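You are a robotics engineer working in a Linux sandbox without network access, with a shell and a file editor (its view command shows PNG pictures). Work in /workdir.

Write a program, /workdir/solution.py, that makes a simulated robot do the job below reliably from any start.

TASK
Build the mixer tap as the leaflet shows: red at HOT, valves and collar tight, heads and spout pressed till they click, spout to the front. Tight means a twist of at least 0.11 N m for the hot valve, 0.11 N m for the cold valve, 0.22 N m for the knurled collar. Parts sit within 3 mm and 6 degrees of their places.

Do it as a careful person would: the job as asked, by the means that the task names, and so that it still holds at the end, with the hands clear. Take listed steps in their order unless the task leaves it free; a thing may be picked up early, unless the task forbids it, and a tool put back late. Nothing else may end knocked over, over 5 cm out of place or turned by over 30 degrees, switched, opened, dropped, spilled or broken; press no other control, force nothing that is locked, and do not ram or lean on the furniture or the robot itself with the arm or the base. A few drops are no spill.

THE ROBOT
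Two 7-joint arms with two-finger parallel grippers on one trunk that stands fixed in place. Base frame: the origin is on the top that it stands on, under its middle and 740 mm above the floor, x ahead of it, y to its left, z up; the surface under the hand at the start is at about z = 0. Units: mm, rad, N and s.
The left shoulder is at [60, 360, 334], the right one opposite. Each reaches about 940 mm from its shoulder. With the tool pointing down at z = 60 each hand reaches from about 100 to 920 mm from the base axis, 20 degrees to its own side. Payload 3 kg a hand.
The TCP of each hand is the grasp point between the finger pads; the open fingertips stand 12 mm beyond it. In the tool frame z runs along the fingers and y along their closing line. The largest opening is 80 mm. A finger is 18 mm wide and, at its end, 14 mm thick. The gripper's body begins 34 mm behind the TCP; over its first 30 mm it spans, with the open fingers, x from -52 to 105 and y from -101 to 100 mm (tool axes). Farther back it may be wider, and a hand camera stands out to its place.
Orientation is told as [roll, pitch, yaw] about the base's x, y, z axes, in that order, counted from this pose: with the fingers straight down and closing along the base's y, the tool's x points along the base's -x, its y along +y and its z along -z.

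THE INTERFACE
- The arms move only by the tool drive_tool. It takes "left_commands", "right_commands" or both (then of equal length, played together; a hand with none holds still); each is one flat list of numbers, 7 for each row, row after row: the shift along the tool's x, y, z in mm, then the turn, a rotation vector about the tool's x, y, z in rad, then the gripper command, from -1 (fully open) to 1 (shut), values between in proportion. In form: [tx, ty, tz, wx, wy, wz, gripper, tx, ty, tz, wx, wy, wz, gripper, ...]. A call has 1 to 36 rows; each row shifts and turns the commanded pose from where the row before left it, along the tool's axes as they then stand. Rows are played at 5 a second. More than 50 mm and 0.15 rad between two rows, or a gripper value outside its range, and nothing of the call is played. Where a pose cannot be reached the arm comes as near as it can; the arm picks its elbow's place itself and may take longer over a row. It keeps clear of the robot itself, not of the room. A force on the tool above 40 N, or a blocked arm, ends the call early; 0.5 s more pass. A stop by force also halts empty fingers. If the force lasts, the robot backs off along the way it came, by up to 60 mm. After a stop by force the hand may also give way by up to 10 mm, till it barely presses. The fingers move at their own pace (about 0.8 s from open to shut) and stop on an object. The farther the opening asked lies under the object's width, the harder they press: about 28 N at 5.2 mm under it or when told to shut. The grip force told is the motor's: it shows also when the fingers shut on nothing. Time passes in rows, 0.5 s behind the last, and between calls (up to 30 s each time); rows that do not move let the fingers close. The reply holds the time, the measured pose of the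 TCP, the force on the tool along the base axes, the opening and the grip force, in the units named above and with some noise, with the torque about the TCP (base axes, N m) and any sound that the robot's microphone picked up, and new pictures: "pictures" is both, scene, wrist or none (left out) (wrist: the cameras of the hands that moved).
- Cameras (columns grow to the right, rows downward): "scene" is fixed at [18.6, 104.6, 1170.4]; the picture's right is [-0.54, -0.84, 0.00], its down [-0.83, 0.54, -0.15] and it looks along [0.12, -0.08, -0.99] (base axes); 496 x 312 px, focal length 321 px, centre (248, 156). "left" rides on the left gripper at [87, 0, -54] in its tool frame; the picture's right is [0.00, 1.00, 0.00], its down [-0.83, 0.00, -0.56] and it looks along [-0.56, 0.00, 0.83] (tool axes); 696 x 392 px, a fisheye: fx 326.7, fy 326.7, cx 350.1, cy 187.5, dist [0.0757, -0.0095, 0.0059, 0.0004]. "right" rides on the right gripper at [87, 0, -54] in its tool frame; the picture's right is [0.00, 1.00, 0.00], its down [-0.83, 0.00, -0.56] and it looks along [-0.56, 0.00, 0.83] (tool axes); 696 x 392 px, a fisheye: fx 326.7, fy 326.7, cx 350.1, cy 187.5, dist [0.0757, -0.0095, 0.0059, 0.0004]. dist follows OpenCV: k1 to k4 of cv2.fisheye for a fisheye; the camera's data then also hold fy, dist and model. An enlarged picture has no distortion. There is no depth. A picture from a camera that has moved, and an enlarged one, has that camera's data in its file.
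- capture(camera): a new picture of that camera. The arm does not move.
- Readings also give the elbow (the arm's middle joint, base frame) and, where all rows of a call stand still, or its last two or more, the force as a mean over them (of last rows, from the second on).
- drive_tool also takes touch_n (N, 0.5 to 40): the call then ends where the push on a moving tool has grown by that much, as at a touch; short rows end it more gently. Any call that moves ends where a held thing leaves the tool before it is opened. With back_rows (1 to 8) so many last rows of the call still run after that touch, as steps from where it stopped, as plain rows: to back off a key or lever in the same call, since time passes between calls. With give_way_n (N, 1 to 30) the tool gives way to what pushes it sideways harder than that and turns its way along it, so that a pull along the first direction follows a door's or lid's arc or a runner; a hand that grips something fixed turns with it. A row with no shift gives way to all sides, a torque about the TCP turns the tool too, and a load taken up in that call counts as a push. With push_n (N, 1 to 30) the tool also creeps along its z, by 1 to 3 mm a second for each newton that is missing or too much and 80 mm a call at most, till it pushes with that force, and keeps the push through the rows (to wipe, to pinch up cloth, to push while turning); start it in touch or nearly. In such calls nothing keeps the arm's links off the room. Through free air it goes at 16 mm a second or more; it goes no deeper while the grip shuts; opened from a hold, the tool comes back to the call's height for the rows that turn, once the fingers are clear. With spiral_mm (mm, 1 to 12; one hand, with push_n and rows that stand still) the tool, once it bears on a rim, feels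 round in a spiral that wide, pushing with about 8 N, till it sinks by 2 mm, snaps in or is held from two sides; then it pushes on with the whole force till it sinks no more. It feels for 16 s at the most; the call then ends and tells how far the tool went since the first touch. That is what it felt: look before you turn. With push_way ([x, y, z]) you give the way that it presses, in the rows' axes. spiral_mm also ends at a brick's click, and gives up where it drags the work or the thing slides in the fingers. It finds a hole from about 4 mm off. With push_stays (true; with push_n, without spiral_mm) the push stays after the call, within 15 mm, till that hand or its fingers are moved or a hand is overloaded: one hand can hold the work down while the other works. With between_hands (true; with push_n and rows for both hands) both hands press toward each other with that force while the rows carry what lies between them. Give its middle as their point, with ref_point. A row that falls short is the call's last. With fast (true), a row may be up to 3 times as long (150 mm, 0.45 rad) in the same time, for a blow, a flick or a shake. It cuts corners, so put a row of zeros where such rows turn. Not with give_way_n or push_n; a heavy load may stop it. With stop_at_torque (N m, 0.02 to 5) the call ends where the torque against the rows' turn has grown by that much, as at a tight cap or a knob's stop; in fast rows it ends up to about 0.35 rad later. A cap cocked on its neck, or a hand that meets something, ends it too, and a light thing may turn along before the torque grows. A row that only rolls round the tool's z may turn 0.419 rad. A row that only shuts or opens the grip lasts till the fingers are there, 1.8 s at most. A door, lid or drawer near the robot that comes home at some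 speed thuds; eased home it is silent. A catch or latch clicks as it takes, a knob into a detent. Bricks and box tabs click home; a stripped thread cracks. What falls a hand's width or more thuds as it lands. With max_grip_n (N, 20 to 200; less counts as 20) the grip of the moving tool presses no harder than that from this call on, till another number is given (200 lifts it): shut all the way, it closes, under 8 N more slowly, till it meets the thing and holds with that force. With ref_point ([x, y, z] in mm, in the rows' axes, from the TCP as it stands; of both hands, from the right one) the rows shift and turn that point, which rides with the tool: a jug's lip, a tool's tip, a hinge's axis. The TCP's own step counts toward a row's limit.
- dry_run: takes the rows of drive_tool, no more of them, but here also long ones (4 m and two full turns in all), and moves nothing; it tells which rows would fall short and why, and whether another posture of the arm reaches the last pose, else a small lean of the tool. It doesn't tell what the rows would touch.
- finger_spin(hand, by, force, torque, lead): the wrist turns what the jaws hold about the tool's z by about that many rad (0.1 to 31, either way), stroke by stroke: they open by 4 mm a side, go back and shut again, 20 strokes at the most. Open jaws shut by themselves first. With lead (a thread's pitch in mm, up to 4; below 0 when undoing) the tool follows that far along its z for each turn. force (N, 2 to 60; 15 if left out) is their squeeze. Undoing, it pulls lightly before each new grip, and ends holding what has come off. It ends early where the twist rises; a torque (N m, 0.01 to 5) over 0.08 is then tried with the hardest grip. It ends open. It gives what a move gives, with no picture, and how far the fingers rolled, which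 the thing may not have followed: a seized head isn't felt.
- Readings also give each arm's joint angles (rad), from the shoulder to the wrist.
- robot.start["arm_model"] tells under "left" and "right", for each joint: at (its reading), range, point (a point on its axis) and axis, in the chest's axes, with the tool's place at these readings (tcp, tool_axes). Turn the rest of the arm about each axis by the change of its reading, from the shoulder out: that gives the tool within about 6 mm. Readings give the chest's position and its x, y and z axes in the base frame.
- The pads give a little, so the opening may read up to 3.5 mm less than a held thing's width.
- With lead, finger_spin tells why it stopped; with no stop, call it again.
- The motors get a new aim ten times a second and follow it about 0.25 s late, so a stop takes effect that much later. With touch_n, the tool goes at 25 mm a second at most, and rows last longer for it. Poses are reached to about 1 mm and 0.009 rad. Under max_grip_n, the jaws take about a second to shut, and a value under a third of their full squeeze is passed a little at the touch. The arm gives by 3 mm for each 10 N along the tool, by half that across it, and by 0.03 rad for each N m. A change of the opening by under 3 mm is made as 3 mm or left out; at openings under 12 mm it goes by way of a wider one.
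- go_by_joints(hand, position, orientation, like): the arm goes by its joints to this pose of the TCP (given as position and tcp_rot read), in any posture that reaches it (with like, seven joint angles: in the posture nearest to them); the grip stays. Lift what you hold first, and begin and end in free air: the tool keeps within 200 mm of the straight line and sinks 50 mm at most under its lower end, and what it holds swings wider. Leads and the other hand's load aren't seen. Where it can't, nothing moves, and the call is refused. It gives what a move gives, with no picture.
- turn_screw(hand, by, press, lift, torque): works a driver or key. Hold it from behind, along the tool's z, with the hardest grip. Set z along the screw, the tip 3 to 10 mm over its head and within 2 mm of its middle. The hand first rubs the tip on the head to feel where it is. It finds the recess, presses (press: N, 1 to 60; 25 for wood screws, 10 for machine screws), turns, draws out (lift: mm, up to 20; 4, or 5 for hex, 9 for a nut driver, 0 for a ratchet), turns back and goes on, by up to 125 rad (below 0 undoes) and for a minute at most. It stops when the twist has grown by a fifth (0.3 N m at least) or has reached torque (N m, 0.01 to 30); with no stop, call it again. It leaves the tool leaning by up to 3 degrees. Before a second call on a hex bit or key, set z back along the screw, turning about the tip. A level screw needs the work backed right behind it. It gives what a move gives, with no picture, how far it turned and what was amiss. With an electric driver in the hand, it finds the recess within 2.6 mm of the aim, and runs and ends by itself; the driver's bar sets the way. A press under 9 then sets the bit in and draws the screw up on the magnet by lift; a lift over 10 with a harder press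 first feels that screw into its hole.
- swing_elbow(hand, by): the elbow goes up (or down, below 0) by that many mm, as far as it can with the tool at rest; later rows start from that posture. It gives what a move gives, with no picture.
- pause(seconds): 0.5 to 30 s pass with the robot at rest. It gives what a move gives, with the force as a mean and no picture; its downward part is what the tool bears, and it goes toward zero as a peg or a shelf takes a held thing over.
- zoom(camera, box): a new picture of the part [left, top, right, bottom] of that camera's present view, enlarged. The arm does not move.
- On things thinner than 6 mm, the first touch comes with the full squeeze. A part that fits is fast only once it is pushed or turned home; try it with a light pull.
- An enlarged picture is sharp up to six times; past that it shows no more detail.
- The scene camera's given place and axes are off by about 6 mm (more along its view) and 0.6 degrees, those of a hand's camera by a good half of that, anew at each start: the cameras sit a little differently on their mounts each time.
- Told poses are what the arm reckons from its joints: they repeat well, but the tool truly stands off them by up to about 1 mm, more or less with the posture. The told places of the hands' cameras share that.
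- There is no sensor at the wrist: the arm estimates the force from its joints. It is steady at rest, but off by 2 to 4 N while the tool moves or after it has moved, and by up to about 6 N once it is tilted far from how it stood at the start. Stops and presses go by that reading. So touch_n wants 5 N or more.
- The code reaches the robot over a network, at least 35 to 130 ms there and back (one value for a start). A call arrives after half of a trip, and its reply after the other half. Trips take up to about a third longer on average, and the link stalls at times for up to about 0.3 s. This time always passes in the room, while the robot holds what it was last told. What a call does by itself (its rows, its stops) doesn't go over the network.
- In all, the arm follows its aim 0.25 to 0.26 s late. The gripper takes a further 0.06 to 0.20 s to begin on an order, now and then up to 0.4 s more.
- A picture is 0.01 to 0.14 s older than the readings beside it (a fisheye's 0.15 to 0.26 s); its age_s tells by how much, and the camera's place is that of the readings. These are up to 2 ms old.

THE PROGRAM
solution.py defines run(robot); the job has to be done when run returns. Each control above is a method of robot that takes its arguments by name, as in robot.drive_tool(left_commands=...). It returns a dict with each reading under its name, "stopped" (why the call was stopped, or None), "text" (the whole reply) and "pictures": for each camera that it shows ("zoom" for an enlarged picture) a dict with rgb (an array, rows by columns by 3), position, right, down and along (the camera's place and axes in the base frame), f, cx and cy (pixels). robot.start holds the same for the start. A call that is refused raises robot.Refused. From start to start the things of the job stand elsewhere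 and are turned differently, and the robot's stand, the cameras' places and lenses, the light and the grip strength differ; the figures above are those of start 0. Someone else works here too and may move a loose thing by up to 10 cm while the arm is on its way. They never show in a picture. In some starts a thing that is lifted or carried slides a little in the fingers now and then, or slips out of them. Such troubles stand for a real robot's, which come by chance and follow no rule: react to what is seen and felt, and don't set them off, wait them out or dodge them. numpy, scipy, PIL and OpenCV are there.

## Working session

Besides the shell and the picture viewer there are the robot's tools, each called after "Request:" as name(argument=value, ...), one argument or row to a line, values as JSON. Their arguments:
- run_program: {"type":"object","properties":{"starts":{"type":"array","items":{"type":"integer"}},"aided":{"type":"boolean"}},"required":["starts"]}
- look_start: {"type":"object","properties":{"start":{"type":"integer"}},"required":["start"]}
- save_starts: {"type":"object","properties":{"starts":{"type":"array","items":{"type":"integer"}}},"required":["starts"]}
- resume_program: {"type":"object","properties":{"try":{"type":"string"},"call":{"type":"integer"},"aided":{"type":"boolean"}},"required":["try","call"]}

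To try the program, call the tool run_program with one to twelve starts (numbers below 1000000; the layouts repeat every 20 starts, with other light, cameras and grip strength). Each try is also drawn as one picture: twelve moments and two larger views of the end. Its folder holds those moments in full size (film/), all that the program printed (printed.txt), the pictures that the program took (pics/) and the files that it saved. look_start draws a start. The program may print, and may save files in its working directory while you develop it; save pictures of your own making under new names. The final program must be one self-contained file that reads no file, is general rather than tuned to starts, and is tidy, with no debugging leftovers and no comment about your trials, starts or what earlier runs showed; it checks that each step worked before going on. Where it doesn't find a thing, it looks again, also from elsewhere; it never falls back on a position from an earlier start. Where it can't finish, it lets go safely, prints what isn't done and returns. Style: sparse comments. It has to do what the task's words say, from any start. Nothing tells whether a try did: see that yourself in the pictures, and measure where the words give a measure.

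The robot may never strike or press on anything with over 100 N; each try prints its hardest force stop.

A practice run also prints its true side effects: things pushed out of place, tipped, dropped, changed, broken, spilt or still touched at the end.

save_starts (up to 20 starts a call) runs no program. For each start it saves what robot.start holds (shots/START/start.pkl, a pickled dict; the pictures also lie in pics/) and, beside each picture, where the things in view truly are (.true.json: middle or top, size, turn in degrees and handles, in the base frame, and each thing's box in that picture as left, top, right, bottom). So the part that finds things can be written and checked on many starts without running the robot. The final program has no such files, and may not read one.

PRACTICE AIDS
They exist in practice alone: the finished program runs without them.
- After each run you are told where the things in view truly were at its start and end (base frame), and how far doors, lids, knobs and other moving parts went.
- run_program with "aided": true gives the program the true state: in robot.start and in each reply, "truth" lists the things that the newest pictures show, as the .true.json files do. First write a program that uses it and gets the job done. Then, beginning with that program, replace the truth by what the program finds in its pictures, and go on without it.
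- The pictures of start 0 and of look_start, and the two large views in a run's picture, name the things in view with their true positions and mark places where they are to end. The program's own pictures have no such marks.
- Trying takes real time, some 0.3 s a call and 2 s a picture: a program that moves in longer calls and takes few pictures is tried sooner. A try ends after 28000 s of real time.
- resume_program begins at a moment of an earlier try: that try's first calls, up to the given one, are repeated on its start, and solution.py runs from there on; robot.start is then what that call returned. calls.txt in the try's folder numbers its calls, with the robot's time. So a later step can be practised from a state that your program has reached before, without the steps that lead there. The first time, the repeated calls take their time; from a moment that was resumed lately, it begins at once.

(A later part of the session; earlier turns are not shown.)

```bash
cd /workdir; cat src/e_plan.py src/f_parts.py
```

```text
# ---------------------------------------------------------------- planning

OTHER = {'left': 'right', 'right': 'left'}
PARKED = [np.array([swing, -0.45, 0, 1.45, 0, 2.0, -0.8]) for swing in (0., -0.8, -1.55)]
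Grips = namedtuple('Grips', 'p R opening penalty')
Stance = namedtuple('Stance', 'merit arm p R opening hover posture parking')


class Room:
    """What stands on the bench, and collision-free ways around it."""

    def __init__(self, arms):
        self.arms = arms
        self.solids = {'unseen': [Solid([600, 0, 0], [450, 1000, 280])]}
        self.set_walls(np.array([225., 200., 0.]))
        self.random = np.random.default_rng(0)
        self.failed = []

    def set_walls(self, tap):
        """The back wall, its shelf and the side wall, which stand fixed around the tap."""
        self.solids['walls'] = [Solid(at_height(tap, 0) + centre, half) for centre, half in (
            ([745, 0, 500], [200, 2000, 1500]), ([520, 0, 1240], [200, 2000, 500]), ([0, -1090, 500], [2000, 200, 1500]))]

    def thing_gap(self, balls, skip=()):
        flat = balls.reshape(-1, 4)
        low, high = (flat[:, :3] - flat[:, 3:]).min(0) - 45, (flat[:, :3] + flat[:, 3:]).max(0) + 45
        near = [s for name, solids in self.solids.items() if name not in skip for s in solids
                if (s.centre + s.extent > low).all() and (s.centre - s.extent < high).all()]
        return solid_gap(balls, near)

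    def gaps(self, side, q, tool, skip=(), others=None):
        """Free room of postures: toward the things, and toward the robot for each posture of the other arm."""
        balls = arm_balls(side, q, tool)
        outer, moving = np.concatenate(balls[3:7], -2), np.concatenate(balls[1:], -2)
        things = np.minimum(self.thing_gap(balls[7], skip), self.thing_gap(outer) - 15)
        things = np.minimum(things, (outer[..., 2] - outer[..., 3]).min(-1) - 15)
        own = np.minimum.reduce([solid_gap(moving, MAST),
                                 ball_gap(np.concatenate(balls[5:], -2), np.concatenate(balls[:2], -2)),
                                 ball_gap(np.concatenate(balls[6:], -2), balls[2]),
                                 ball_gap(balls[7], balls[5][..., :5, :]) + 8]) - 2
        other = self.arms[OTHER[side]]
        between = [ball_gap(moving, np.vstack(arm_balls(other.side, o, other.tool()))) / 2 - 5
                   for o in ([other.q] if others is None else others)]
        return things, np.minimum(own, between)

    def chain(self, side, points, R, tool, skip=(), roll_room=0.):
        """The best run of neighbouring postures through points: (merit, postures, parking of the other arm)."""
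        sets = [postures(side, p, R) for p in points]
        if not all(len(s) for s in sets):
            return None
        run = [sets[0]]
        for s in sets[1:]:
            run.append(s[((run[-1][:, None] - s) ** 2).sum(-1).argmin(1)])
        run = np.stack(run, 1)
        lengths = np.linalg.norm(np.diff(points, axis=0), axis=1)
        swerve = (abs(np.diff(run, axis=1)).max(-1) / (0.15 + lengths / 110)).max(-1, initial=0)
        margin = joint_margin(run).min(1)
        roll = np.minimum(run[..., 6] - JOINT_RANGE[6, 0], JOINT_RANGE[6, 1] - run[..., 6]).min(1)
        elbow = forward(side, run[:, 0])[0][3][:, 2]
        merit = (1.5 * np.sqrt(np.minimum(margin / 0.3, 1)) - 1.5 - np.maximum(swerve - 0.4, 0)
                 - np.maximum(480 - elbow, 0) / 400 - 0.12 * abs(run[:, 0, [2, 4]]).sum(1) - 0.05 * abs(run[:, 0, 6] + 0.8))
        order = [i for i in np.argsort(-merit) if swerve[i] < 1 and margin[i] > 0.03 and roll[i] > roll_room][:24]
        if not order:
            return None
        other = self.arms[OTHER[side]]
        parkings = [q for q in PARKED if self.thing_gap(np.vstack(arm_balls(other.side, q, other.tool())[3:])) > 20]
        things, robot = self.gaps(side, run[order], tool, skip, parkings)
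        robot = np.minimum(robot.min(-1), 25)
        things, free = things.min(-1), robot.max(0)
        merit = np.where((things > 1) & (free > 0.5), merit[order] + 0.6 * np.log(np.maximum(free, 0.5) / 25), -np.inf)
        i = merit.argmax()
        if merit[i] == -np.inf:
            return None
        return merit[i], run[order[i]], parkings[np.argmax(robot[:, i] - [abs(q[0] - other.q[0]) for q in parkings])]

    def stance(self, arms, grips, rise, skip=(), sweep=0., watched=None):
        """The best of the arms and grips to work in, coming straight from `rise` away; or None."""
        tools, hovers = hand_balls(grips.opening), grips.p + rise
        hands = np.concatenate([placed(tools, grips.p + share * rise, grips.R) for share in (0, 0.15, 0.4, 0.7, 1)]
                               + [placed(tools, grips.p, grips.R @ turn(2, sweep * k / 4)) for k in range(-4, 5) if sweep], -2)
        things, robot = self.thing_gap(hands, skip), solid_gap(hands, MAST + COLUMNS) - 2
        order = np.flatnonzero((things > 1.5) & (robot > 0.5) & ((hands[..., 2] - hands[..., 3]).min(-1) > 0.5))
        merits = 0.5 * np.log(np.minimum(things[order] / 12, 1)) - grips.penalty[order]
        if watched is not None and len(order):
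            merits -= 2 * self.hidden_share((hovers + grips.R @ MOUNT)[order], watched, skip)
        hopes = merits + 0.6 * np.log(np.minimum(robot[order] / 25, 1))
        best = None
        for hope, merit, i in sorted(zip(hopes, merits, order), reverse=True)[:150]:
            for arm in arms:
                doubt = sum(failed.arm is arm and np.linalg.norm(failed.p - grips.p[i]) < 15
                            and np.linalg.norm(failed.R - grips.R[i]) < 0.3 for failed in self.failed)
                found = (best is None or hope - doubt > best.merit + 0.1) and self.chain(
                    arm.side, [hovers[i], grips.p[i]], grips.R[i], tools[i], skip, sweep)
                if found and (best is None or merit - doubt + found[0] > best.merit):
                    best = Stance(merit - doubt + found[0], arm, *(v[i] for v in grips[:3]), hovers[i], found[1][0], found[2])
        return best

    def hidden_share(self, eyes, points, skip):
        lines = np.linspace(points, eyes[:, None], 25, axis=2)[:, :, 1:]
        return (self.thing_gap(np.concatenate([lines, 0 * lines[..., :1]], -1), skip) < 0).mean(1)

    def take_up(self, stance):
        self.park(self.arms[OTHER[stance.arm.side]], stance.parking)
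        self.travel(stance.arm, stance.posture)

    def way(self, arm, goal, margin):
        """Postures that lead to the goal by straight joint moves, keeping clear of everything."""
        tool, start = arm.tool(), arm.q

        def free(q):
            things, robot = self.gaps(arm.side, q, tool)
            hand = placed(tool, *forward(arm.side, q)[2:])
            return np.stack([np.minimum(things, (hand[..., 2] - hand[..., 3]).min(-1)), 2 * robot[0]], -1)

        ends = np.array([start, goal])
        at_ends = free(ends) - 2

        def clear(a, b):
            q = np.linspace(a, b, int(np.linalg.norm((b - a) * [1, 1, 1, 1, .5, .5, .3]) / 0.035) + 2)
            for part in (q[3::6], q):
                if len(part):
                    away = abs(part[:, None] - ends).max(-1)[..., None]
                    if (free(part) < np.minimum(margin, (at_ends + 50 * away).min(1))).any():
                        return False
            return True

        if clear(start, goal):
            return [goal]
        trees = [[[start]], [[goal]]]
        for attempt in range(500):
            tree, opposite = trees[attempt % 2], trees[1 - attempt % 2]
            aim = self.raised(arm.side, tree[-1][-1]) if attempt < 6 else self.random_posture(ends)
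            branch = min(tree, key=lambda b: np.linalg.norm(b[-1] - aim))
            aim = branch[-1] + (aim - branch[-1]) * min(1, self.random.uniform(0.4, 2.) / (np.linalg.norm(aim - branch[-1]) + 1e-9))
            if not clear(branch[-1], aim):
                continue
            tree.append(branch + [aim])
            for rest in sorted(opposite, key=lambda b: np.linalg.norm(b[-1] - aim))[:2] + opposite[-1:]:
                if clear(aim, rest[-1]):
                    path = tree[-1] + rest[::-1]
                    path, short = path[::-1] if attempt % 2 else path, []
                    while len(path) > 1:
                        path = path[next(i for i in range(len(path) - 1, 0, -1) if i == 1 or clear(path[0], path[i])):]
                        short.append(path[0])
                    return short
        return None

    @staticmethod
    def raised(side, q):
        slope = (forward(side, q + 1e-3 * np.eye(7))[2] - forward(side, q)[2]).T / 1e-3
        return np.clip(q + np.linalg.pinv(slope) @ (80 * UP), JOINT_RANGE[:, 0] + 0.06, JOINT_RANGE[:, 1] - 0.06)

    def random_posture(self, ends):
        around = self.random.dirichlet([1, 1, 0.7]) @ np.vstack([ends, PARKED[0]])
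        return np.clip(around + self.random.normal(0, 0.45, 7), JOINT_RANGE[:, 0] + 0.1, JOINT_RANGE[:, 1] - 0.1)

    def travel(self, arm, goal):
        for margin, hop in ((35, 1.1), (25, 0.7), (45, 0.5), (12, 0.5)):
            try:
                for q in self.way(arm, goal, margin) or []:
                    for step in np.linspace(arm.q, q, int(np.ceil((abs(q - arm.q) * [1, 1, 1, 1, 1, 1, .5]).max() / hop)) + 1)[1:]:
                        arm.jump(step)
            except arm.robot.Refused:
                continue
            _, _, p, R = forward(arm.side, goal)
            if np.linalg.norm(arm.p - p) < 8 and np.linalg.norm(arm.R - R) < 0.1:
                return
        raise Setback(f'no free way for the {arm.side} arm')

    def park(self, arm, q=PARKED[0]):
        if abs(arm.q - q).max() > 0.25:
            self.travel(arm, q)


# ---------------------------------------------------------------- the parts

PLAIN, COLOURED, BRASS = (0, 0), (1, 0), (0, 1)
ROUND = np.arange(48) * np.pi / 24


def upright(x):
    return at_height(x, 0), np.eye(3)


def grips_at(spot, yaw, tilt, opening, penalty=0., lean=0., aside=0.):
    """Holds with the fingertips just clear of the bench; a positive tilt raises the camera's side."""
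    yaw, tilt, opening, penalty, lean, aside = np.broadcast_arrays(np.atleast_1d(yaw), tilt, opening, penalty, lean, aside)
    R = turn(2, yaw) @ TOOL_DOWN @ turn(0, lean) @ turn(1, tilt)
    p = spot + aside[:, None] * R[..., 0]
    lowest = 2 + 9 * abs(R[:, 2, 0]) + (opening / 2 + 14) * abs(R[:, 2, 1]) + 12 * abs(R[:, 2, 2])
    return Grips(p + R[..., 2] * (np.maximum(lowest - p[:, 2], 0) / R[:, 2, 2])[:, None], R, opening, penalty)


def fit_rings(view, image, rings, pose, guess, spread, search):
    """Fits circles (height, radius, +1 if dark inside) of a thing at pose(x); gives x, share and contrast."""
    points = np.vstack([radius * heading(ROUND) + z * UP for z, radius, _ in rings])
    tangents = np.vstack([sign * heading(ROUND + np.pi / 2) for _, _, sign in rings])

    def outline(x):
        foot, axes = pose(x)
        return view.edge(foot + points @ axes.T, tangents @ axes.T)

    px = view.scale(pose(guess)[0] + pose(guess)[1] @ points.mean(0))
    x, share = find_outline(image, outline, guess, spread, px, search)
    uv, normals = outline(x)
    return x, share, float(np.median(sample(image, uv + 0.8 * px * normals) - sample(image, uv - 0.8 * px * normals)))


class Part:
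    """A loose round part; foot and axes give its place on the bench."""
    sections = rings = ()
    least_contrast = 0.15
    width = grip_height = None
    lift = 18

    def __init__(self, name, colour=None):
        self.name, self.colour = name, colour
        self.foot, self.axes = None, np.eye(3)
        self.height = self.sections[-1][1]

    @property
    def middle(self):
        return self.foot + self.axes[:, 2] * self.height / 2

    @property
    def stands(self):
        return self.axes[2, 2] > 0.8

    def solids(self):
        return [Solid(self.foot + self.axes[:, 2] * (low + high) / 2, [radius + 0.5, (high - low) / 2], self.axes, barrel=True)
                for low, high, radius, _ in self.sections]

    def balls(self):
        return np.array([[0, 0, (low + high) / 2, np.hypot(radius, (high - low) / 2)] for low, high, radius, _ in self.sections])

    def grips(self):
        """Groups of grips that hold the part alike, the best first."""
        return [grips_at(self.foot + self.grip_height * UP, ROUND, tilt, self.width + 14, 2 * abs(tilt))
                for tilt in (0, 0.3, -0.3, 0.6)]

    def awkward_grips(self, random, count=8000):
        """All sorts of holds, good enough to move the part to a better spot."""
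        yaw, tilt, lean, rise, aside = random.uniform([0, -0.7, -1, 0, -2], [2 * np.pi, 0.9, 1, 7, 2], (count, 5)).T
        lean = 0.3 * lean ** 3
        return grips_at(self.foot + np.outer(self.grip_height + rise, UP), yaw, tilt, self.width + 9 + 20 * abs(lean),
                        abs(tilt) + 5 * abs(lean) + rise / 8 + abs(aside) / 8, lean, aside)

    def rests(self, view, pixel):
        """The ways it may rest at a spot of a picture: (pose, guesses, spread) for each."""
        return [(upright, [view.on_level(pixel, self.height - 2)[:2]], [3, 3])]

    def identify(self, view, pixel):
        return max((self.fit(view, *rest) for rest in self.rests(view, pixel)), key=lambda fit: fit[0])

    def refit(self, view, hidden=0):
        def pose(x):
            swing = turn(2, x[2])
            return self.middle + at_height(x, 0) + swing @ (self.foot - self.middle), swing @ self.axes

        return self.fit(view, pose, [np.zeros(3)], np.array([3, 3, 0.1]), hidden)

    def fit(self, view, pose, guesses, spread, hidden=0, search=7):
        """How well the part fits a picture (0 to 1), its foot and its axes."""
        x, share, contrast = fit_rings(view, view.tint('white'), self.rings, pose, guesses[0], spread, search)
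        return share * min(1, contrast / self.least_contrast) ** 3, *pose(x)


class ColouredPart(Part):
    def drawn(self, view, foot, axes, frame, hidden):
        canvas = np.zeros((240, 240, 2), np.float32)
        level = (view.position - foot) @ axes[:, 2]
        for low, high, radius, paint in sorted(self.sections[hidden:], key=lambda s: -max(s[0] - level, level - s[1])):
            rims = np.vstack([radius * heading(ROUND) + z * UP for z in (low, high)])
            corners = np.clip(view.project(foot + rims @ axes.T) * frame[0, 0] + frame[:, 2], -2000, 2000)
            cv2.fillConvexPoly(canvas, cv2.convexHull(np.int32(corners * 16)), paint, shift=4)
        return canvas

    def fit(self, view, pose, guesses, spread, hidden=0, search=7):
        foot, axes = pose(np.mean(guesses, 0))
        middle = foot + axes[:, 2] * self.height / 2
        k = 3 / view.scale(middle)
        frame = np.column_stack([k * np.eye(2), 120 - k * view.project(middle)])
        layers = np.dstack([view.tint(self.colour) - 0.42, view.tint('brass') - 0.62])
        seen = np.clip(4 * cv2.warpAffine(blur(layers, 0.5 / k), frame, (240, 240), borderValue=(-1, -1)) + 0.5, 0, 1)
        weights = np.float32([1, 0.3 * any(s[3] == BRASS for s in self.sections)])

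        def misses(x, sigma):
            difference = (self.drawn(view, *pose(x), frame, hidden) - seen) * weights
            return blur(cv2.resize(difference, (80, 80), interpolation=cv2.INTER_AREA), sigma).ravel()

        def refined(guess):
            x = np.array(guess, float)
            for sigma in (search / 2, search / 2, 2, 2, 1, 1, 0.6, 0.6, 0.6):
                steps = np.diag(spread) * 0.1 * max(sigma, 1)
                slopes = np.stack([misses(x + d, sigma) - misses(x - d, sigma) for d in steps], 1) / (0.2 * max(sigma, 1))
                x -= spread * np.linalg.solve(slopes.T @ slopes + np.eye(len(x)), slopes.T @ misses(x, sigma) + (x - guess) / spread)
            return x

        starts = sorted(guesses, key=lambda x: np.linalg.norm(misses(x, 2)))[:3]
        best = min(map(refined, starts), key=lambda x: np.linalg.norm(misses(x, 0.6)))
        pair = self.drawn(view, *pose(best), frame, hidden)[..., 0], seen[..., 0]
        return float(np.minimum(*pair).sum() / (np.maximum(*pair).sum() + 1)), *pose(best)


class Valve(ColouredPart):
    sections = ((0, 10, 8.7, COLOURED), (10, 18, 8.6, BRASS), (18, 30, 11.5, BRASS), (30, 35.5, 8.8, COLOURED),
                (35.5, 58, 4, BRASS))
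    width, grip_height = 24, 32

    @property
    def bearing(self):
        return np.arctan2(self.axes[1, 2], self.axes[0, 2])

    def grips(self):
        if self.stands:
            return super().grips()
        return [grips_at(self.foot + 26.5 * self.axes[:, 2], self.bearing, tilt, 38, 0.75 - tilt) for tilt in (0.75, 0.6)]

    def awkward_grips(self, random, count=8000):
        if self.stands:
            return super().awkward_grips(random, count)
        holds = np.array([(0, 24, 0, 33), (0.2, 5, 0, 26), (0.3, 16, 0, 33), (0.3, 32, 0, 33), (0.5, 29, np.pi / 2, 67), (1.2, 49, 0, 18)])
        penalty, along, across, opening = random.choice(holds, count).T
        tilt, skew, aside = random.uniform([-0.6, -1, -6.5], [0.8, 1, 6.5], (count, 3)).T
        skew = np.where(across == 0, 0.4 * skew ** 3, 0.1 * skew)
        yaw = self.bearing + across + skew + np.pi * random.integers(2, size=count)
        return grips_at(self.foot + np.outer(along, self.axes[:, 2]), yaw, tilt, opening + 15 * abs(skew),
                        penalty + abs(tilt) + 3 * abs(skew) + abs(aside) / 10, aside=aside)

    @staticmethod
    def lying(x):
        return at_height(x, 11.3) - 20 * heading(x[2]), turn(2, x[2]) @ turn(1, np.pi / 2)

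    def rests(self, view, pixel):
        spot = view.on_level(pixel, 14)
        return [(lambda x: (at_height(x, 4), np.eye(3)), [view.on_level(pixel, 40)[:2]], [3, 3], 2),
                (self.lying, [at_height(spot + along * heading(a), a) for a in ROUND[::2] for along in (-14, 0, 14)], [3, 3, 0.2])]


class Head(ColouredPart):
    sections = ((0, 25, 20.5, PLAIN), (25, 28, 20.1, COLOURED), (28, 30.5, 14, COLOURED), (30.5, 32, 7, COLOURED))
    width, grip_height = 42, 19


class Shroud(Part):
    sections = ((0, 15, 21, PLAIN), (15, 43, 18, PLAIN))
    rings = ((43.4, 6.82, 1),)
    least_contrast = 0.6
    width, grip_height = 38, 38


class Bush(Part):
    sections = ((0, 22, 12.9, PLAIN), (22, 25, 15.65, PLAIN))
    rings = ((25, 11.05, 1), (25, 15.65, -1))
    width, grip_height = 31, 29


class Collar(Part):
    sections = ((0, 20, 21.5, PLAIN),)
    rings = ((20.3, 12., 1), (20.3, 19.1, -1))
    width, grip_height = 43, 19


class Spout(Part):
    """Its own x axis points to the outlet."""
    sections = ((0, 36, 10, PLAIN), (36, 42, 14, PLAIN), (42, 155, 10, PLAIN))
    width, lift = 20, 45

    def refit(self, view, hidden=0):
        return 1, self.foot, self.axes

    @staticmethod
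    def bend(angles):
        return np.stack([60 - 60 * np.cos(angles), 0 * angles, 155 + 60 * np.sin(angles)], -1)

    def line(self):
        return np.vstack([np.outer(np.arange(50, 155, 5), UP), self.bend(np.linspace(0, np.pi, 38)), [[120, 0, 150], [120, 0, 145]]])

    def balls(self):
        centres = np.vstack([np.outer([10, 25, 39], UP), self.line()[::3], [[120, 0, 127]]])
        return np.column_stack([centres, np.full(len(centres), 13.)])

    def solids(self):
        corners = np.vstack([[0, 0, 10], self.bend(np.linspace(0, np.pi, 7)), [120, 0, 125]]) @ self.axes.T + self.foot
        return [rod(a, b, 14) for a, b in zip(corners, corners[1:])]

    def grips(self):
        spot, bearing = self.foot + self.axes @ self.bend(np.array(0.2)), np.arctan2(self.axes[1, 0], self.axes[0, 0])
        return [grips_at(spot, bearing + np.pi, 0.75, 44), grips_at(spot, bearing, -0.75, 44, 0.1)]

    def outline(self, view, foot, axes):
        centres = foot + self.line() @ axes.T
        along = unit(np.gradient(centres, axis=0))
        across = 10 * unit(np.cross(centres - view.position, along))
        return view.edge(np.vstack([centres + across, centres - across]), np.vstack([along, -along]))


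class Load:
    """A part in the fingers; foot and axes are in the tool frame."""

    def __init__(self, part, p, R):
        self.part = part
        self.foot, self.axes = (part.foot - p) @ R, R.T @ part.axes
        self.least_width = 4

    def balls(self):
        return placed(self.part.balls(), self.foot, self.axes)

    def tool_pose(self, foot, axes):
        R = axes @ self.axes.T
        return foot - R @ self.foot, R

    def grips(self, foot, axes, opening):
        return Grips(*self.tool_pose(foot, axes), np.full(len(axes), opening), np.zeros(len(axes)))

    def centre(self):
        """Closing fingers push the part to their middle."""
        self.foot[1] -= (self.foot + self.axes[:, 2] * self.part.height / 2)[1]
```

```bash
cd /workdir; cat src/g_survey.py src/h_bench.py src/i_handling.py
```

```text
# ---------------------------------------------------------------- the bench from above

CELL = 2.
GRID = np.stack(np.meshgrid(np.arange(-70, 700, CELL), np.arange(-900, 900, CELL), [0.], indexing='ij'), -1)[:, :, 0]
DECK_TOP, PLATE_TOP, RACK_TOP, BLOCK_TOP = 58., 81., 18., 35.


def without_hand(view):
    rays = view.ray(np.stack(np.meshgrid(*map(np.arange, view.size)), -1)) @ view.axes @ MOUNT_AXES.T
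    for *centre, radius in hand_balls(80):
        view.rgb[rays @ unit(centre - MOUNT) > np.cos((radius + 4) / np.linalg.norm(centre - MOUNT))] = np.nan
    return view


def from_above(view, image, z):
    """An image as a map of the level z, NaN where the picture ends."""
    uv = view.project(GRID + z * UP).astype(np.float32)
    return cv2.remap(image, uv[..., 0], uv[..., 1], cv2.INTER_LINEAR, borderValue=np.nan)


def greyness(view):
    """About 0 on the bench's wood, 1 on grey things and -1 on orange ones."""
    tint = view.tint('blue')
    return np.clip((tint - np.nanpercentile(tint, 25)) / 0.35, -1, 1)


def agreed(views, layer, z, rank=0):
    """The map of what the views agree on: the lowest value, or the next lowest, at each spot."""
    maps = np.sort([from_above(view, layer(view), z) for view in views], 0)
    return np.nan_to_num(maps[rank])


def best_place(layers, angles, allowed=True):
    """Where and how turned a pattern of boxes (weight, u, v, half u, half v) fits its maps best."""
    reach = max(np.hypot(abs(b[1]) + b[3], abs(b[2]) + b[4]) for _, boxes in layers for b in boxes) // CELL + 1
    offsets = CELL * np.stack(np.mgrid[-reach:reach + 1, -reach:reach + 1], -1)
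    best = -np.inf, None, None
    for angle in angles:
        local = offsets @ turn(2, angle)[:2, :2]
        score = 0
        for image, boxes in layers:
            cover = [np.clip((box[3:] - abs(local - box[1:3])) / CELL + 0.5, 0, 1).prod(-1) for box in boxes]
            score = score + cv2.filter2D(image, -1, np.float32(sum(box[0] * c / c.sum() for box, c in zip(boxes, cover))))
        score = np.where(allowed, score, -np.inf)
        cell = np.unravel_index(score.argmax(), score.shape)
        if score[cell] > best[0]:
            best = float(score[cell]), GRID[cell], angle
    return best


def find_tap(views):
    """The deck's middle and its turn; its own y axis runs from COLD to HOT."""
    def label(colour):
        return agreed(views, lambda v: blur(np.clip(3 * v.tint(colour) - 0.8, 0, 1), 1.), DECK_TOP, 1)

    rim = [(0.25, u, v, du, dv) for s in (1, -1) for u, v, du, dv in ((58 * s, 0, 7, 160), (0, 150 * s, 10, 65))]
    around = [(-0.25, u, v, du, dv) for s in (1, -1) for u, v, du, dv in ((72 * s, 0, 7, 160), (0, 170 * s, 10, 65))]
    layers = [(label('red'), [(1, -49, 90, 10, 25)]), (label('blue'), [(1, -49, -90, 10, 25)]),
              (agreed(views, greyness, DECK_TOP, 1), rim + around)]
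    _, _, angle = best_place(layers, ROUND)
    return best_place(layers, angle + np.radians(np.arange(-4, 4.1)))


def find_leaflet(views, tap):
    """The middle and the turn of the leaflet's lower edge."""
    boxes = [(1, 12, 0, 12, 205), (-0.8, -12, 0, 12, 205), (-0.1, 12, 235, 12, 20), (-0.1, 12, -235, 12, 20)]
    behind = abs(GRID[..., 0] - tap[0] - 240) < 150
    return best_place([(agreed(views, greyness, 0), boxes)], np.radians(np.arange(-40, 41, 1.5)), behind)


def find_holder(views, half, top, allowed):
    """An orange wooden holder with a steel bracket at either end."""
    u, v = half
    wood = [(1, 0, 0, u, v)] + [(-0.25, *box) for s in (1, -1) for box in ((s * (u + 8), 0, 6, v), (0, s * (v + 8), u, 6))]
    brackets = [(weight, x, s * (v + 10), dx, 8) for s in (1, -1) for weight, x, dx in ((0.3, 0, 10), (-0.15, 20, 7), (-0.15, -20, 7))]
    layers = [(agreed(views, lambda view: np.maximum(-greyness(view), 0), top, 1), wood),
              (np.maximum(-agreed(views, lambda view: -greyness(view), 3, 1), 0), brackets)]
    return best_place(layers, ROUND[:24], allowed)


def find_outlet(views, stem):
    """The way that the spout's grey bend points from its stem."""
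    angles = np.radians(np.arange(360))
    bends = stem + Spout.bend(np.linspace(1, 2.2, 12)) @ turn(2, -angles)
    seen = np.array([np.where(v.shows(v.project(bends)), sample(blur(greyness(v), 2), v.project(bends)), np.nan) for v in views])
    score = np.nan_to_num(seen).mean((0, 2))
    weights = np.maximum(score - 0.5 * score.max() - 0.5 * np.median(score), 0) * (abs(wrap(angles - angles[score.argmax()])) < 0.3)
    return float(np.angle(weights @ np.exp(1j * angles)))


def peaks(image, least, count):
    cells = np.argwhere((image > least) & (image >= cv2.dilate(image, np.ones((17, 17)))))
    return [tuple(cell) for cell in sorted(cells, key=lambda cell: -image[tuple(cell)])[:count]]


def likely_spots(view, allowed):
    """Spots worth a closer look, as (colour, point): patches of red or blue, and light rings around a dark middle."""
    allowed = allowed & (blur(np.float32(from_above(view, greyness(view), 25) < 0.45), 14) > 0.33)
    spots = []
    for colour in ('red', 'blue'):
        patch = blur(np.nan_to_num(from_above(view, np.clip(3 * view.tint(colour) - 0.9, 0, 1), 25)), 5)
        spots += [(colour, GRID[cell] + 25 * UP) for cell in peaks(patch * allowed, 0.05, 5)]
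    light = from_above(view, view.tint('white'), 30)
    score = 0
    for radius, sigma in ((10.5, 1.2), (14, 2.)):
        ring = np.sort([cv2.warpAffine(light, np.column_stack([np.eye(2), radius / CELL * heading(a)[:2]]), light.shape[::-1])
                        for a in ROUND[::4]], 0)[3]
        score = np.maximum(score, np.nan_to_num(ring - blur(light, sigma)))
    return spots + [(None, GRID[cell] + 30 * UP) for cell in peaks(score * allowed, 0.25, 10)]


# ---------------------------------------------------------------- knowing the bench

OUTLOOKS = [[(x, side * y, z) for side in (1, -1) for y in ys] for x, ys, z in (
    (290, (110, 330, 540), 520), (210, (10, 190, 520), 480), (380, (30, 230, 450), 480))]


class Bench:
    """Where the tap, its holders and the loose parts are."""

    def __init__(self, room, parts):
        self.room, self.loose = room, list(parts)
        self.centre = self.axes = None

    def on_tap(self, along, z):
        return self.centre + self.axes @ [0, along, z]

    def note(self, part, foot, axes):
        part.foot, part.axes = foot, axes
        self.room.solids[part.name] = part.solids()

    def look_down(self, eye):
        arm = self.room.arms['left' if eye[1] > 0 else 'right']
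        stance = self.room.stance([arm], grips_at(eye + [40, 0, -90], 0, 0.6, 80), 0 * UP)
        if stance is None:
            return arm, None
        self.room.take_up(stance)
        arm.set_opening(80)
        return arm, without_hand(arm.picture())

    def sightings(self, arm, view, parts):
        near = (abs(GRID[..., 1] - view.position[1]) < 260) & (GRID[..., 0] < 620)
        for colour, point in likely_spots(view, near):
            kinds = {type(part): part for part in parts if part.colour == colour}
            if kinds:
                close = arm.close_up(point, 50)
                score, foot, axes, kind = max(((*part.identify(close, close.project(point)), kind) for kind, part in kinds.items()),
                                              key=lambda fit: fit[0])
                if score > 0.5:
                    yield score - flat_distance(foot, view.position) / 2000, (kind, colour), foot, axes

    def assign(self, parts, sightings):
        """Gives each part its best sighting; tells which parts got none."""
        missing = []
        for part in parts:
            own = [s for s in sightings if s[1] == (type(part), part.colour)]
            if not own:
                missing.append(part)
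                continue
            self.note(part, *max(own, key=lambda s: s[0])[2:])
            sightings = [s for s in sightings if flat_distance(s[2], part.foot) > 18]
        return missing

    def find_fittings(self, views, spout):
        score, centre, angle = find_tap(views)
        if score < 0.55:
            return False
        clear = GRID[..., 0] < centre[0] + 220
        rack = find_holder(views, (25, 57.5), RACK_TOP, clear)
        block = find_holder(views, (30, 30), BLOCK_TOP, clear & (np.linalg.norm(GRID - rack[1], axis=-1) > 90))
        leaflet = find_leaflet(views, centre)
        if min(rack[0], block[0], leaflet[0]) < 0.35:
            return False
        self.set_fittings((centre, angle), rack[1:], block[1:], leaflet[1:])
        self.note(spout, block[1] + 3 * UP, turn(2, find_outlet(views, block[1] + 3 * UP)) @ turn(1, 0.035))
        return True

    def set_fittings(self, tap, rack, block, leaflet):
        def box(place, half_x, half_y, top):
            return Solid(place[0], [half_x, half_y, top], turn(2, place[1]))

        self.centre, self.axes = tap[0], turn(2, tap[1])
        self.room.set_walls(self.centre)
        self.room.solids.pop('unseen', None)
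        slope = turn(2, leaflet[1]) @ turn(1, -0.94)
        self.room.solids.update(
            deck=[box(tap, 66, 161, DECK_TOP), box(tap, 30, 120, PLATE_TOP), box(tap, 11, 179, 3)],
            seats=[Solid(self.on_tap(along, 0), [radius, top], barrel=True) for along, radius, top in
                   ((90, 15, 102), (0, 17, 112), (-90, 15, 102))],
            rack=[box(rack, 26, 59, RACK_TOP), box(rack, 11, 77, 3)],
            block=[box(block, 31, 31, BLOCK_TOP), box(block, 11, 49, 3)],
            leaflet=[Solid(leaflet[0] + slope @ [164, 0, -30], [168, 220, 36], slope)])

    def survey(self):
        spout = next(part for part in self.loose if isinstance(part, Spout))
        parts = [part for part in self.loose if part is not spout]
        views, sightings = [], []
        for outlooks in OUTLOOKS:
            for eye in outlooks:
                arm, view = self.look_down(np.array(eye, float))
                if view is not None:
                    views.append(view)
                    sightings += self.sightings(arm, view, parts)
            missing = self.assign(parts, sightings)
            if (self.centre is not None or self.find_fittings(views, spout)) and not missing:
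                return
        if self.centre is None:
            raise Setback('the tap and its holders were not found')


# ---------------------------------------------------------------- fetching and placing

HOVER = 65.
Plan = namedtuple('Plan', 'merit pick place')


class Handler:
    """Takes parts from the bench and brings them over their places."""

    def __init__(self, room, bench):
        self.room, self.bench, self.arms = room, bench, list(room.arms.values())

    def pick_stance(self, arms, part, grips, sweep=0.):
        rim = part.middle + 8 * UP + 12 * heading(ROUND[::6])
        return self.room.stance(arms, grips, HOVER * unit(UP - grips.R[..., 2]), [part.name], sweep, rim)

    def place_stance(self, arm, load, foot, yaws):
        grips = load.grips(foot, turn(2, yaws), load.part.width + 12)
        return self.room.stance([arm], grips, HOVER * UP, [load.part.name, 'seats'])

    def plan(self, part, foot, yaws):
        best = None
        for grips in part.grips():
            for arm in self.arms:
                hopeless = best is not None and -grips.penalty[0] < best.merit
                pick = None if hopeless else self.pick_stance([arm], part, grips)
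                place = pick and self.place_stance(arm, Load(part, pick.p, pick.R), foot, yaws)
                if place and (best is None or pick.merit + place.merit > best.merit):
                    best = Plan(pick.merit + place.merit, pick, place)
        return best

    def look_closely(self, arm, part, hidden=0):
        """Measures a part anew from above it."""
        view = arm.close_up(part.middle, 42)
        score, foot, axes = part.refit(view, hidden)
        note('look', part.name, score, foot, foot - part.foot)
        if score < 0.5:
            raise Missing(f'the {part.name} is not where it was')
        self.bench.note(part, foot, axes)

    def close_in(self, part, stance, hidden=0):
        """Brings the open fingers around a part."""
        arm, hold = stance.arm, Load(part, stance.p, stance.R)
        arm.set_opening(stance.opening)
        self.room.take_up(stance)
        self.look_closely(arm, part, hidden)
        p, R = hold.tool_pose(part.foot, part.axes)
        hover = p + stance.hover - stance.p
        if self.room.thing_gap(placed(arm.tool(), p, R), [part.name]) < 0:
            raise Setback(f'no room at the {part.name}')
        arm.reach(hover, R)
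        if not arm.in_reach([(hover + p) / 2, p], R):
            self.room.failed.append(stance)
            raise Setback(f'the {part.name} is out of reach')
        if arm.line(p, R, step=5, touch_n=10)['stopped'] or np.linalg.norm(arm.p - p) > 4:
            self.room.failed.append(stance)
            arm.line(hover, R)
            raise Missing(f'the hand was held up at the {part.name}')
        arm.settle(p, R)

    def take(self, part, stance):
        arm = stance.arm
        self.close_in(part, stance)
        arm.set_opening(0)
        if arm.opening < 5:
            self.let_go(stance)
            raise Missing(f'the fingers missed the {part.name}')
        arm.load = Load(part, arm.p, arm.R)
        note('load', arm.load.foot)
        arm.load.centre()
        del self.room.solids[part.name]
        self.check_hold(arm)
        arm.reach(arm.p + part.lift * UP, arm.R, step=6)
        arm.reach(stance.hover, arm.R, step=10)

    def let_go(self, stance):
        arm = stance.arm
        arm.load = None
        arm.set_opening(stance.opening)
        arm.line(arm.p + stance.hover - stance.p, arm.R, step=10)

    def check_hold(self, arm):
        load = arm.load
        if isinstance(load.part, Spout):
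            arm.picture()
            return

        def pose(x):
            swing = turn(1, x[3])
            return arm.p + arm.R @ (swing @ load.foot + x[:3]), arm.R @ swing @ load.axes

        view = arm.close_up(arm.p, 36)
        score, foot, axes = load.part.fit(view, pose, [np.zeros(4)], np.array([2, 0.5, 2, 0.1]))
        note('hold', score, (foot - arm.p) @ arm.R - load.foot, Rotation.from_matrix(arm.R.T @ axes @ load.axes.T).as_rotvec() * 57.3)
```

```bash
cd /workdir; cat dev/x1.py dev/wrap.py dev/mk.sh dev/lg.sh dev/show.py dev/lib.py dev/fake.py dev/t_plan.py; ls; ls runs* 2>/dev/null | tail -30
```

```text
class Seat(Part):
    sections = ((0, 102, 15, PLAIN),)
    rings = ((100.6, 9.8, 1),)
class MiddleSeat(Part):
    sections = ((0, 112, 17, PLAIN),)
    rings = ((109.5, 14.5, 1),)
def true(robot, word):
    t = robot.truth; t = t['things'] if isinstance(t, dict) else t
    note('TRUE', [(x['name'], x['centre'], x['yaw'], x['tilt'], x['foot_top_z']) for x in t or [] if word in x['name']])
def run(robot):
    readings = dict(robot.start)
    arms = {s: Arm(robot, s, readings) for s in OTHER}
    room = Room(arms)
    parts = [Valve('hot valve', 'red'), Valve('cold valve', 'blue'), Shroud('first shroud'), Shroud('second shroud'), Head('hot head', 'red'), Head('cold head', 'blue'), Bush('bush'), Collar('collar'), Spout('spout')]
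    bench = Bench(room, parts); H = Handler(room, bench)
    for a in arms.values(): a.calibrate()
    bench.survey()
    for p in parts: note(p.name, p.middle)
    goals = [(90, 102, 88), (-90, 102, 88), (90, 142, 81), (-90, 142, 81), (90, 142, 126), (-90, 142, 126), (0, 112, 96), (0, 115, 104), (0, 118, 80)]
    for k, part in enumerate(parts):
        along, entry, low = goals[k]; spot = bench.on_tap(along, low); word = part.name.split()[-1]
        yaws = [np.pi] if k == 8 else ROUND[::2]
        plan = H.plan(part, spot, yaws); arm = plan.pick.arm
        note('=====', part.name, plan.merit)
        H.take(part, plan.pick)
        room.take_up(plan.place)
        H.check_hold(arm)
        mark = Seat('seat') if k < 2 else MiddleSeat('seat') if k == 6 else parts[k - 2] if k < 6 else parts[k - 1]
        if mark.foot is None: mark.foot = at_height(spot, 0)
        view = arm.close_up(at_height(spot, entry - 5), 32)
        s, foot, _ = mark.refit(view, 2); note('mark', s, foot)
        if s > 0.5: spot = at_height(foot, low)
        p, R = arm.load.tool_pose(at_height(spot, entry + 4), plan.place.R @ arm.load.axes)
        arm.reach(p, R); arm.settle(p, R)
        foot = lambda: arm.p + arm.R @ arm.load.foot
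        arm.line(p - (entry + 4 - low + (0 if k == 6 else 5)) * UP, R, step=2, touch_n=6); arm.rest(); note('foot', foot(), arm.read('mean force'))
        arm.close_up(arm.p, 45); true(robot, word)
        if k in (4, 5, 8):
            arm.line(arm.p - 30 * UP, R, step=1, touch_n=26); arm.rest(); note('foot', foot(), arm.read('mean force'))
            arm.close_up(arm.p, 45); true(robot, word)
            arm.line(arm.p + 4 * UP, R, step=2)
        f = foot(); axes = arm.R @ arm.load.axes
        if k in (0, 1, 7):
            H.let_go(plan.place); bench.note(part, f, np.eye(3))
            st = H.pick_stance(H.arms, part, part.grips()[0], 0.8); arm = st.arm
            H.close_in(part, st, 1); z = arm.p[2]
            for _ in range(4):
                r = arm.call('finger_spin', hand=arm.side, by=8, force=20, lead=2, torque=0.4)
                if 'stopped: ' in r['text']: break
            f[2] += arm.p[2] - z
            H.let_go(st)
        else:
            H.let_go(plan.place)
        arm.close_up(at_height(spot, entry - 5), 45); true(robot, word)
        t = robot.truth; t = t['things'] if isinstance(t, dict) else t
        t = min(t, key=lambda x: np.linalg.norm(np.array(x['centre']) - f) + 1e3 * (word != x['name'].split()[-1]))
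        bench.note(part, at_height(spot, t['foot_top_z'][0]), np.eye(3) if k < 8 else axes)
    room.park(arm)


import pickle as _pk, sys as _sys, time as _time, os as _os
np.set_printoptions(precision=2, suppress=True, linewidth=170)
_log = open('log.txt', 'w'); _views = []
def note(*a):
    print('   #', *[round(x, 2) if isinstance(x, float) else x for x in a], file=_log, flush=True)
_print = print
def print(*a, **k):
    _print(*a, **k)
    if 'file' not in k: _print('   >>', *a, file=_log, flush=True)
class _Spy:
    def __init__(s, robot): s.robot = robot; s.start = robot.start; s.Refused = robot.Refused; s.n = 0; s.truth = None
    def __getattr__(s, name):
        def call(**kw):
            side = kw.get('hand') or kw.get('camera') or ('left' if 'left_commands' in kw else 'right' if 'right_commands' in kw else None)
            f = _sys._getframe(1); who = []
            while f and f.f_code.co_name != 'run':
                if f.f_code.co_name not in ('call', 'drive', 'enlarged'): who.append(f.f_code.co_name)
                f = f.f_back
            args = {k: (len(v) // 7 if k.endswith('commands') else np.round(v, 2).tolist()) for k, v in kw.items() if k not in ('hand', 'camera', 'position', 'orientation', 'box', 'like', 'pictures')}
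            head = f"{s.n + 1} {'<'.join(who[:3])} {name[:5]} {(side or ' ')[0]} {args if name in ('finger_spin',) or len(args) > 1 else ''}"
            try: r = getattr(s.robot, name)(**kw)
            except s.robot.Refused as e:
                s.n += 1; _print(head, 'REFUSED', e, np.round(kw.get('like', 0), 2), file=_log, flush=True); raise
            s.n += 1
            if r.get('truth') and r['pictures']: s.truth = r['truth']
            extra = [x[:230] for x in r['text'].split('\n') if not x.startswith(('left_', 'right_', 'chest', 'time_s', 'left joints', 'right joints', 'head pan', 'stops so far', 'taken')) and 'times; it has' not in x]
            if name == 'pause' and not extra: return r
            if side and side + '_position' in r:
                g = lambda k: r[side + '_' + k]
                _print(head, r['time_s'], g('position'), g('tcp_rot'), 'F', g('contact_force'), 'Tz', g('torque')[2], 'w', g('grip_width'), 'q', np.round(g('joint angles'), 2), *extra, file=_log, flush=True)
            else: _print(head, *extra, file=_log, flush=True)
            return r
        return call
_run = run
def run(robot):
    spy = _Spy(robot); camera = Arm.camera; _os.makedirs('views', exist_ok=True)
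    def saving(self, picture):
        v = camera(self, picture)
        if picture is not self.lens:
            _views.append(dict(v.__dict__, rgb=cv2.imencode('.jpg', picture['rgb'][..., ::-1], [1, 96, cv2.IMWRITE_JPEG_SAMPLING_FACTOR, cv2.IMWRITE_JPEG_SAMPLING_FACTOR_444])[1], call=spy.n, side=self.side, tool_p=self.p, tool_R=self.R, opening=self.opening, truth=spy.truth,
                               who=[_sys._getframe(i).f_code.co_name for i in (2, 3)], qs={k: self.readings[k + '_joint angles'] for k in OTHER}))
        return v
    Arm.camera = saving
    try: _run(spy)
    finally:
        _pk.dump(_views, open('views.pkl', 'wb')); note('cpu', _time.process_time())
cd /workdir; cat src/[a-z]_*.py $@ dev/wrap.py > solution.py
# lg.sh RUN [from-pattern]: compact log
sed -n "/${2:-.}/,\$p" /workdir/runs/$1/log.txt | grep -v -E "^[0-9]+ (jump|close_up|picture|calibrate|in_reach).*(\] *|[lr] *|reach.*)$" | sed -E 's/ q \[[^]]*\]//; s/\] \[[^]]*\] F/] F/; s/(left|right)_commands/n/' | cut -c1-${3:-210}
from lib import *
name,a,b=sys.argv[1],int(sys.argv[2]),int(sys.argv[3])
vs=[v for v in run_views(name) if a<=v.call<=b]
mont([tag(v) for v in vs],'/workdir/tmp/a.png',int(sys.argv[4]) if len(sys.argv)>4 else 5,int(sys.argv[5]) if len(sys.argv)>5 else 330)
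import pickle,glob,json,os,sys
from mont import mont
for f in sorted(glob.glob('/workdir/src/[a-z]_*.py')): exec(compile(open(f).read(),f,'exec'))
np.set_printoptions(precision=2,suppress=True,linewidth=170)
def asview(d):
    v=View.__new__(View); v.__dict__.update(d); v.rgb=v.rgb.astype(np.float32); return v
def ortho(v,P0,ex,ey,hx,hy,res,grid=5,gamma=1):
    xs=np.arange(-hx,hx,res); ys=np.arange(hy,-hy,-res)
    P=np.array(P0)+xs[None,:,None]*np.array(ex)+ys[:,None,None]*np.array(ey)
    uv=v.project(P).astype(np.float32)
    im=(255*(cv2.remap(v.rgb,uv[...,0],uv[...,1],cv2.INTER_LINEAR)[...,::-1]/255)**gamma).astype(np.uint8)
    if grid:
        o=im.copy()
        for g in range(-int(hx//grid)*grid,int(hx),grid):
            u=int((g+hx)/res); cv2.line(o,(u,0),(u,im.shape[0]),(255,0,0),1); cv2.putText(im,str(g),(u+2,12),0,0.35,(0,0,255),1)
        for g in range(-int(hy//grid)*grid,int(hy),grid):
            w=int((hy-g)/res); cv2.line(o,(0,w),(im.shape[1],w),(255,0,0),1); cv2.putText(im,str(g),(2,w-2),0,0.35,(0,0,255),1)
        im=cv2.addWeighted(im,0.75,o,0.25,0)
    return im
def survey_data(i):
    out,zooms,truth=pickle.load(open(f'/workdir/data/s{i}.pkl','rb'))
    return [asview(v) for v in out],[asview(v) for v in zooms],truth
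def overlay(v,p,foot,axes,half=40,size=320):
    c=foot+axes[:,2]*p.height/2; k=size/2/half/v.scale(c)
    M=np.column_stack([k*np.eye(2),size/2-k*v.project(c)])
    im=cv2.warpAffine(v.rgb[...,::-1].astype(np.uint8),M,(size,size))
    rs=[(z,r) for z,r,_ in p.rings] or [(z,s[2]) for s in p.sections for z in s[:2]]
    for z,r in rs:
        uv=v.project(foot+(r*heading(ROUND)+z*UP)@axes.T)*k+M[:,2]
        for u in uv: cv2.circle(im,tuple(np.int32(u*16)),8,(0,255,0),-1,cv2.LINE_AA,4)
    return im
def run_views(name):
    vs=pickle.load(open(f'/workdir/runs/{name}/views.pkl','rb'))
    for d in vs: d['rgb']=cv2.imdecode(d['rgb'],1)[...,::-1]
    return [asview(d) for d in vs]
def tag(v):
    im=np.ascontiguousarray(np.nan_to_num(v.rgb[...,::-1]).astype(np.uint8)); cv2.putText(im,f'{v.call} {v.who[0]}',(8,34),0,1.1,(0,255,255),2); return im
from lib import *
class FakeRobot:
    Refused=RuntimeError
    def __init__(s,i): s.start=pickle.load(open(f'/workdir/shots/{i}/start.pkl','rb'))
def world(i):
    robot=FakeRobot(i); rd=dict(robot.start); arms={s:Arm(robot,s,rd) for s in OTHER}
    for s in OTHER: rd[s+'_joint angles']=PARKED[0]
    room=Room(arms); V,Z,T=survey_data(i)
    T0=json.load(open(f'/workdir/shots/{i}/pics/000_scene.true.json'))['things']
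    lf=[x for x in T0 if x['name']=='leaflet'][0]; la=np.radians(lf['yaw']+90); le=at_height(lf['centre'],0)-96.5*heading(la)
    sp=[x for x in T if 'swan' in x['name']][0]['centre']; tap=np.array([sp[0]-42,sp[1]+250,0.])
    parts=[Valve('hot valve','red'),Valve('cold valve','blue'),Shroud('shroud 1'),Shroud('shroud 2'),Head('hot tap head','red'),Head('cold tap head','blue'),Bush('spout bush'),Collar('knurled collar'),Spout('spout')]
    b=Bench(room,parts); b.set_fittings((tap,0.),(tap+[40,290,0],0.),(tap+[103,-250,0],0.),(le,la))
    sh=[x for x in T if x['name']=='valve shroud']
    for p in parts[:-1]:
        x=sh.pop() if isinstance(p,Shroud) else [x for x in T if x['name']==p.name][0]
        if x['tilt']>45:
            fits=[p.identify(v,v.project(np.array(x['centre']))) for v in Z if v.thing['name']==p.name]
            _,f,a=max(fits,key=lambda f:f[0]); b.note(p,at_height(x['centre'],11.3)-29*a[:,2],a)
        else: b.note(p,at_height(x['centre'],x['foot_top_z'][0]),np.eye(3))
    b.note(parts[-1],tap+[103,-250,3],turn(2,np.pi))
    return room,b,parts
from fake import *
import time
def back(g): return 65*unit(UP-g.R[...,2])
for i in map(int,sys.argv[1:]):
    room,b,parts=world(i); t=time.time(); out=[]
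    goals=[(90,88),(-90,88),(90,81),(-90,81),(90,126),(-90,126),(0,94),(0,99),(0,78)]
    order=list(range(9))
    if parts[0].axes[2,2]<0.5: order[:2]=[1,0]
    for k in order:
        part=parts[k]; g=b.on_tap(*goals[k]); best=None; anyp=None
        rim=part.middle+12*heading(ROUND[::6])+8*UP
        for G in part.grips():
            if best and -G.penalty[0]<best[0]: break
            for arm in room.arms.values():
                pick=room.stance([arm],G,back(G),[part.name],watched=rim)
                if not pick: continue
                load=Load(part,pick.p,pick.R)
                place=room.stance([arm],load.grips(g,turn(2,[np.pi] if k==8 else ROUND[::2]),part.width+12),65*UP,[part.name,'seats'])
                if place and (best is None or pick.merit+place.merit>best[0]): best=(pick.merit+place.merit,arm.side[0],G.penalty[0])
        if not best or best[0]<-2:
            G=part.awkward_grips(room.random)
            pick=room.stance(room.arms.values(),G,back(G),[part.name],watched=rim)
            if pick: anyp=(pick.merit,pick.R[2,0],pick.R[2,1],pick.p[2],pick.opening,float(room.thing_gap(placed(hand_balls(pick.opening),pick.p,pick.R),[part.name])))
            out.append('VVSSHHBCP'[k]+('%s%.1f/%.1f'%(best[1],best[0],best[2]) if best else '')+(' relay %.1f t%.2f l%.2f z%d w%d gap%.0f;'%anyp if anyp else ' NONE;'))
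        b.note(part,g,turn(2,np.pi))
    print(i,*out,round(time.time()-t))
data
dev
pics
runs
shots
solution.py
src
start0
tmp
006_start17
007_start17
008_start17
009_start18
009_start2
010_start0
011_start0
012_start0
012_start1
013_start0
013_start1
013_start2
013_start3
013_start4
013_start5
013_start6
013_start7
013_start8
013_start9
014_start10
014_start11
014_start12
014_start13
014_start14
014_start15
014_start16
014_start17
014_start18
014_start19
015_start17
```

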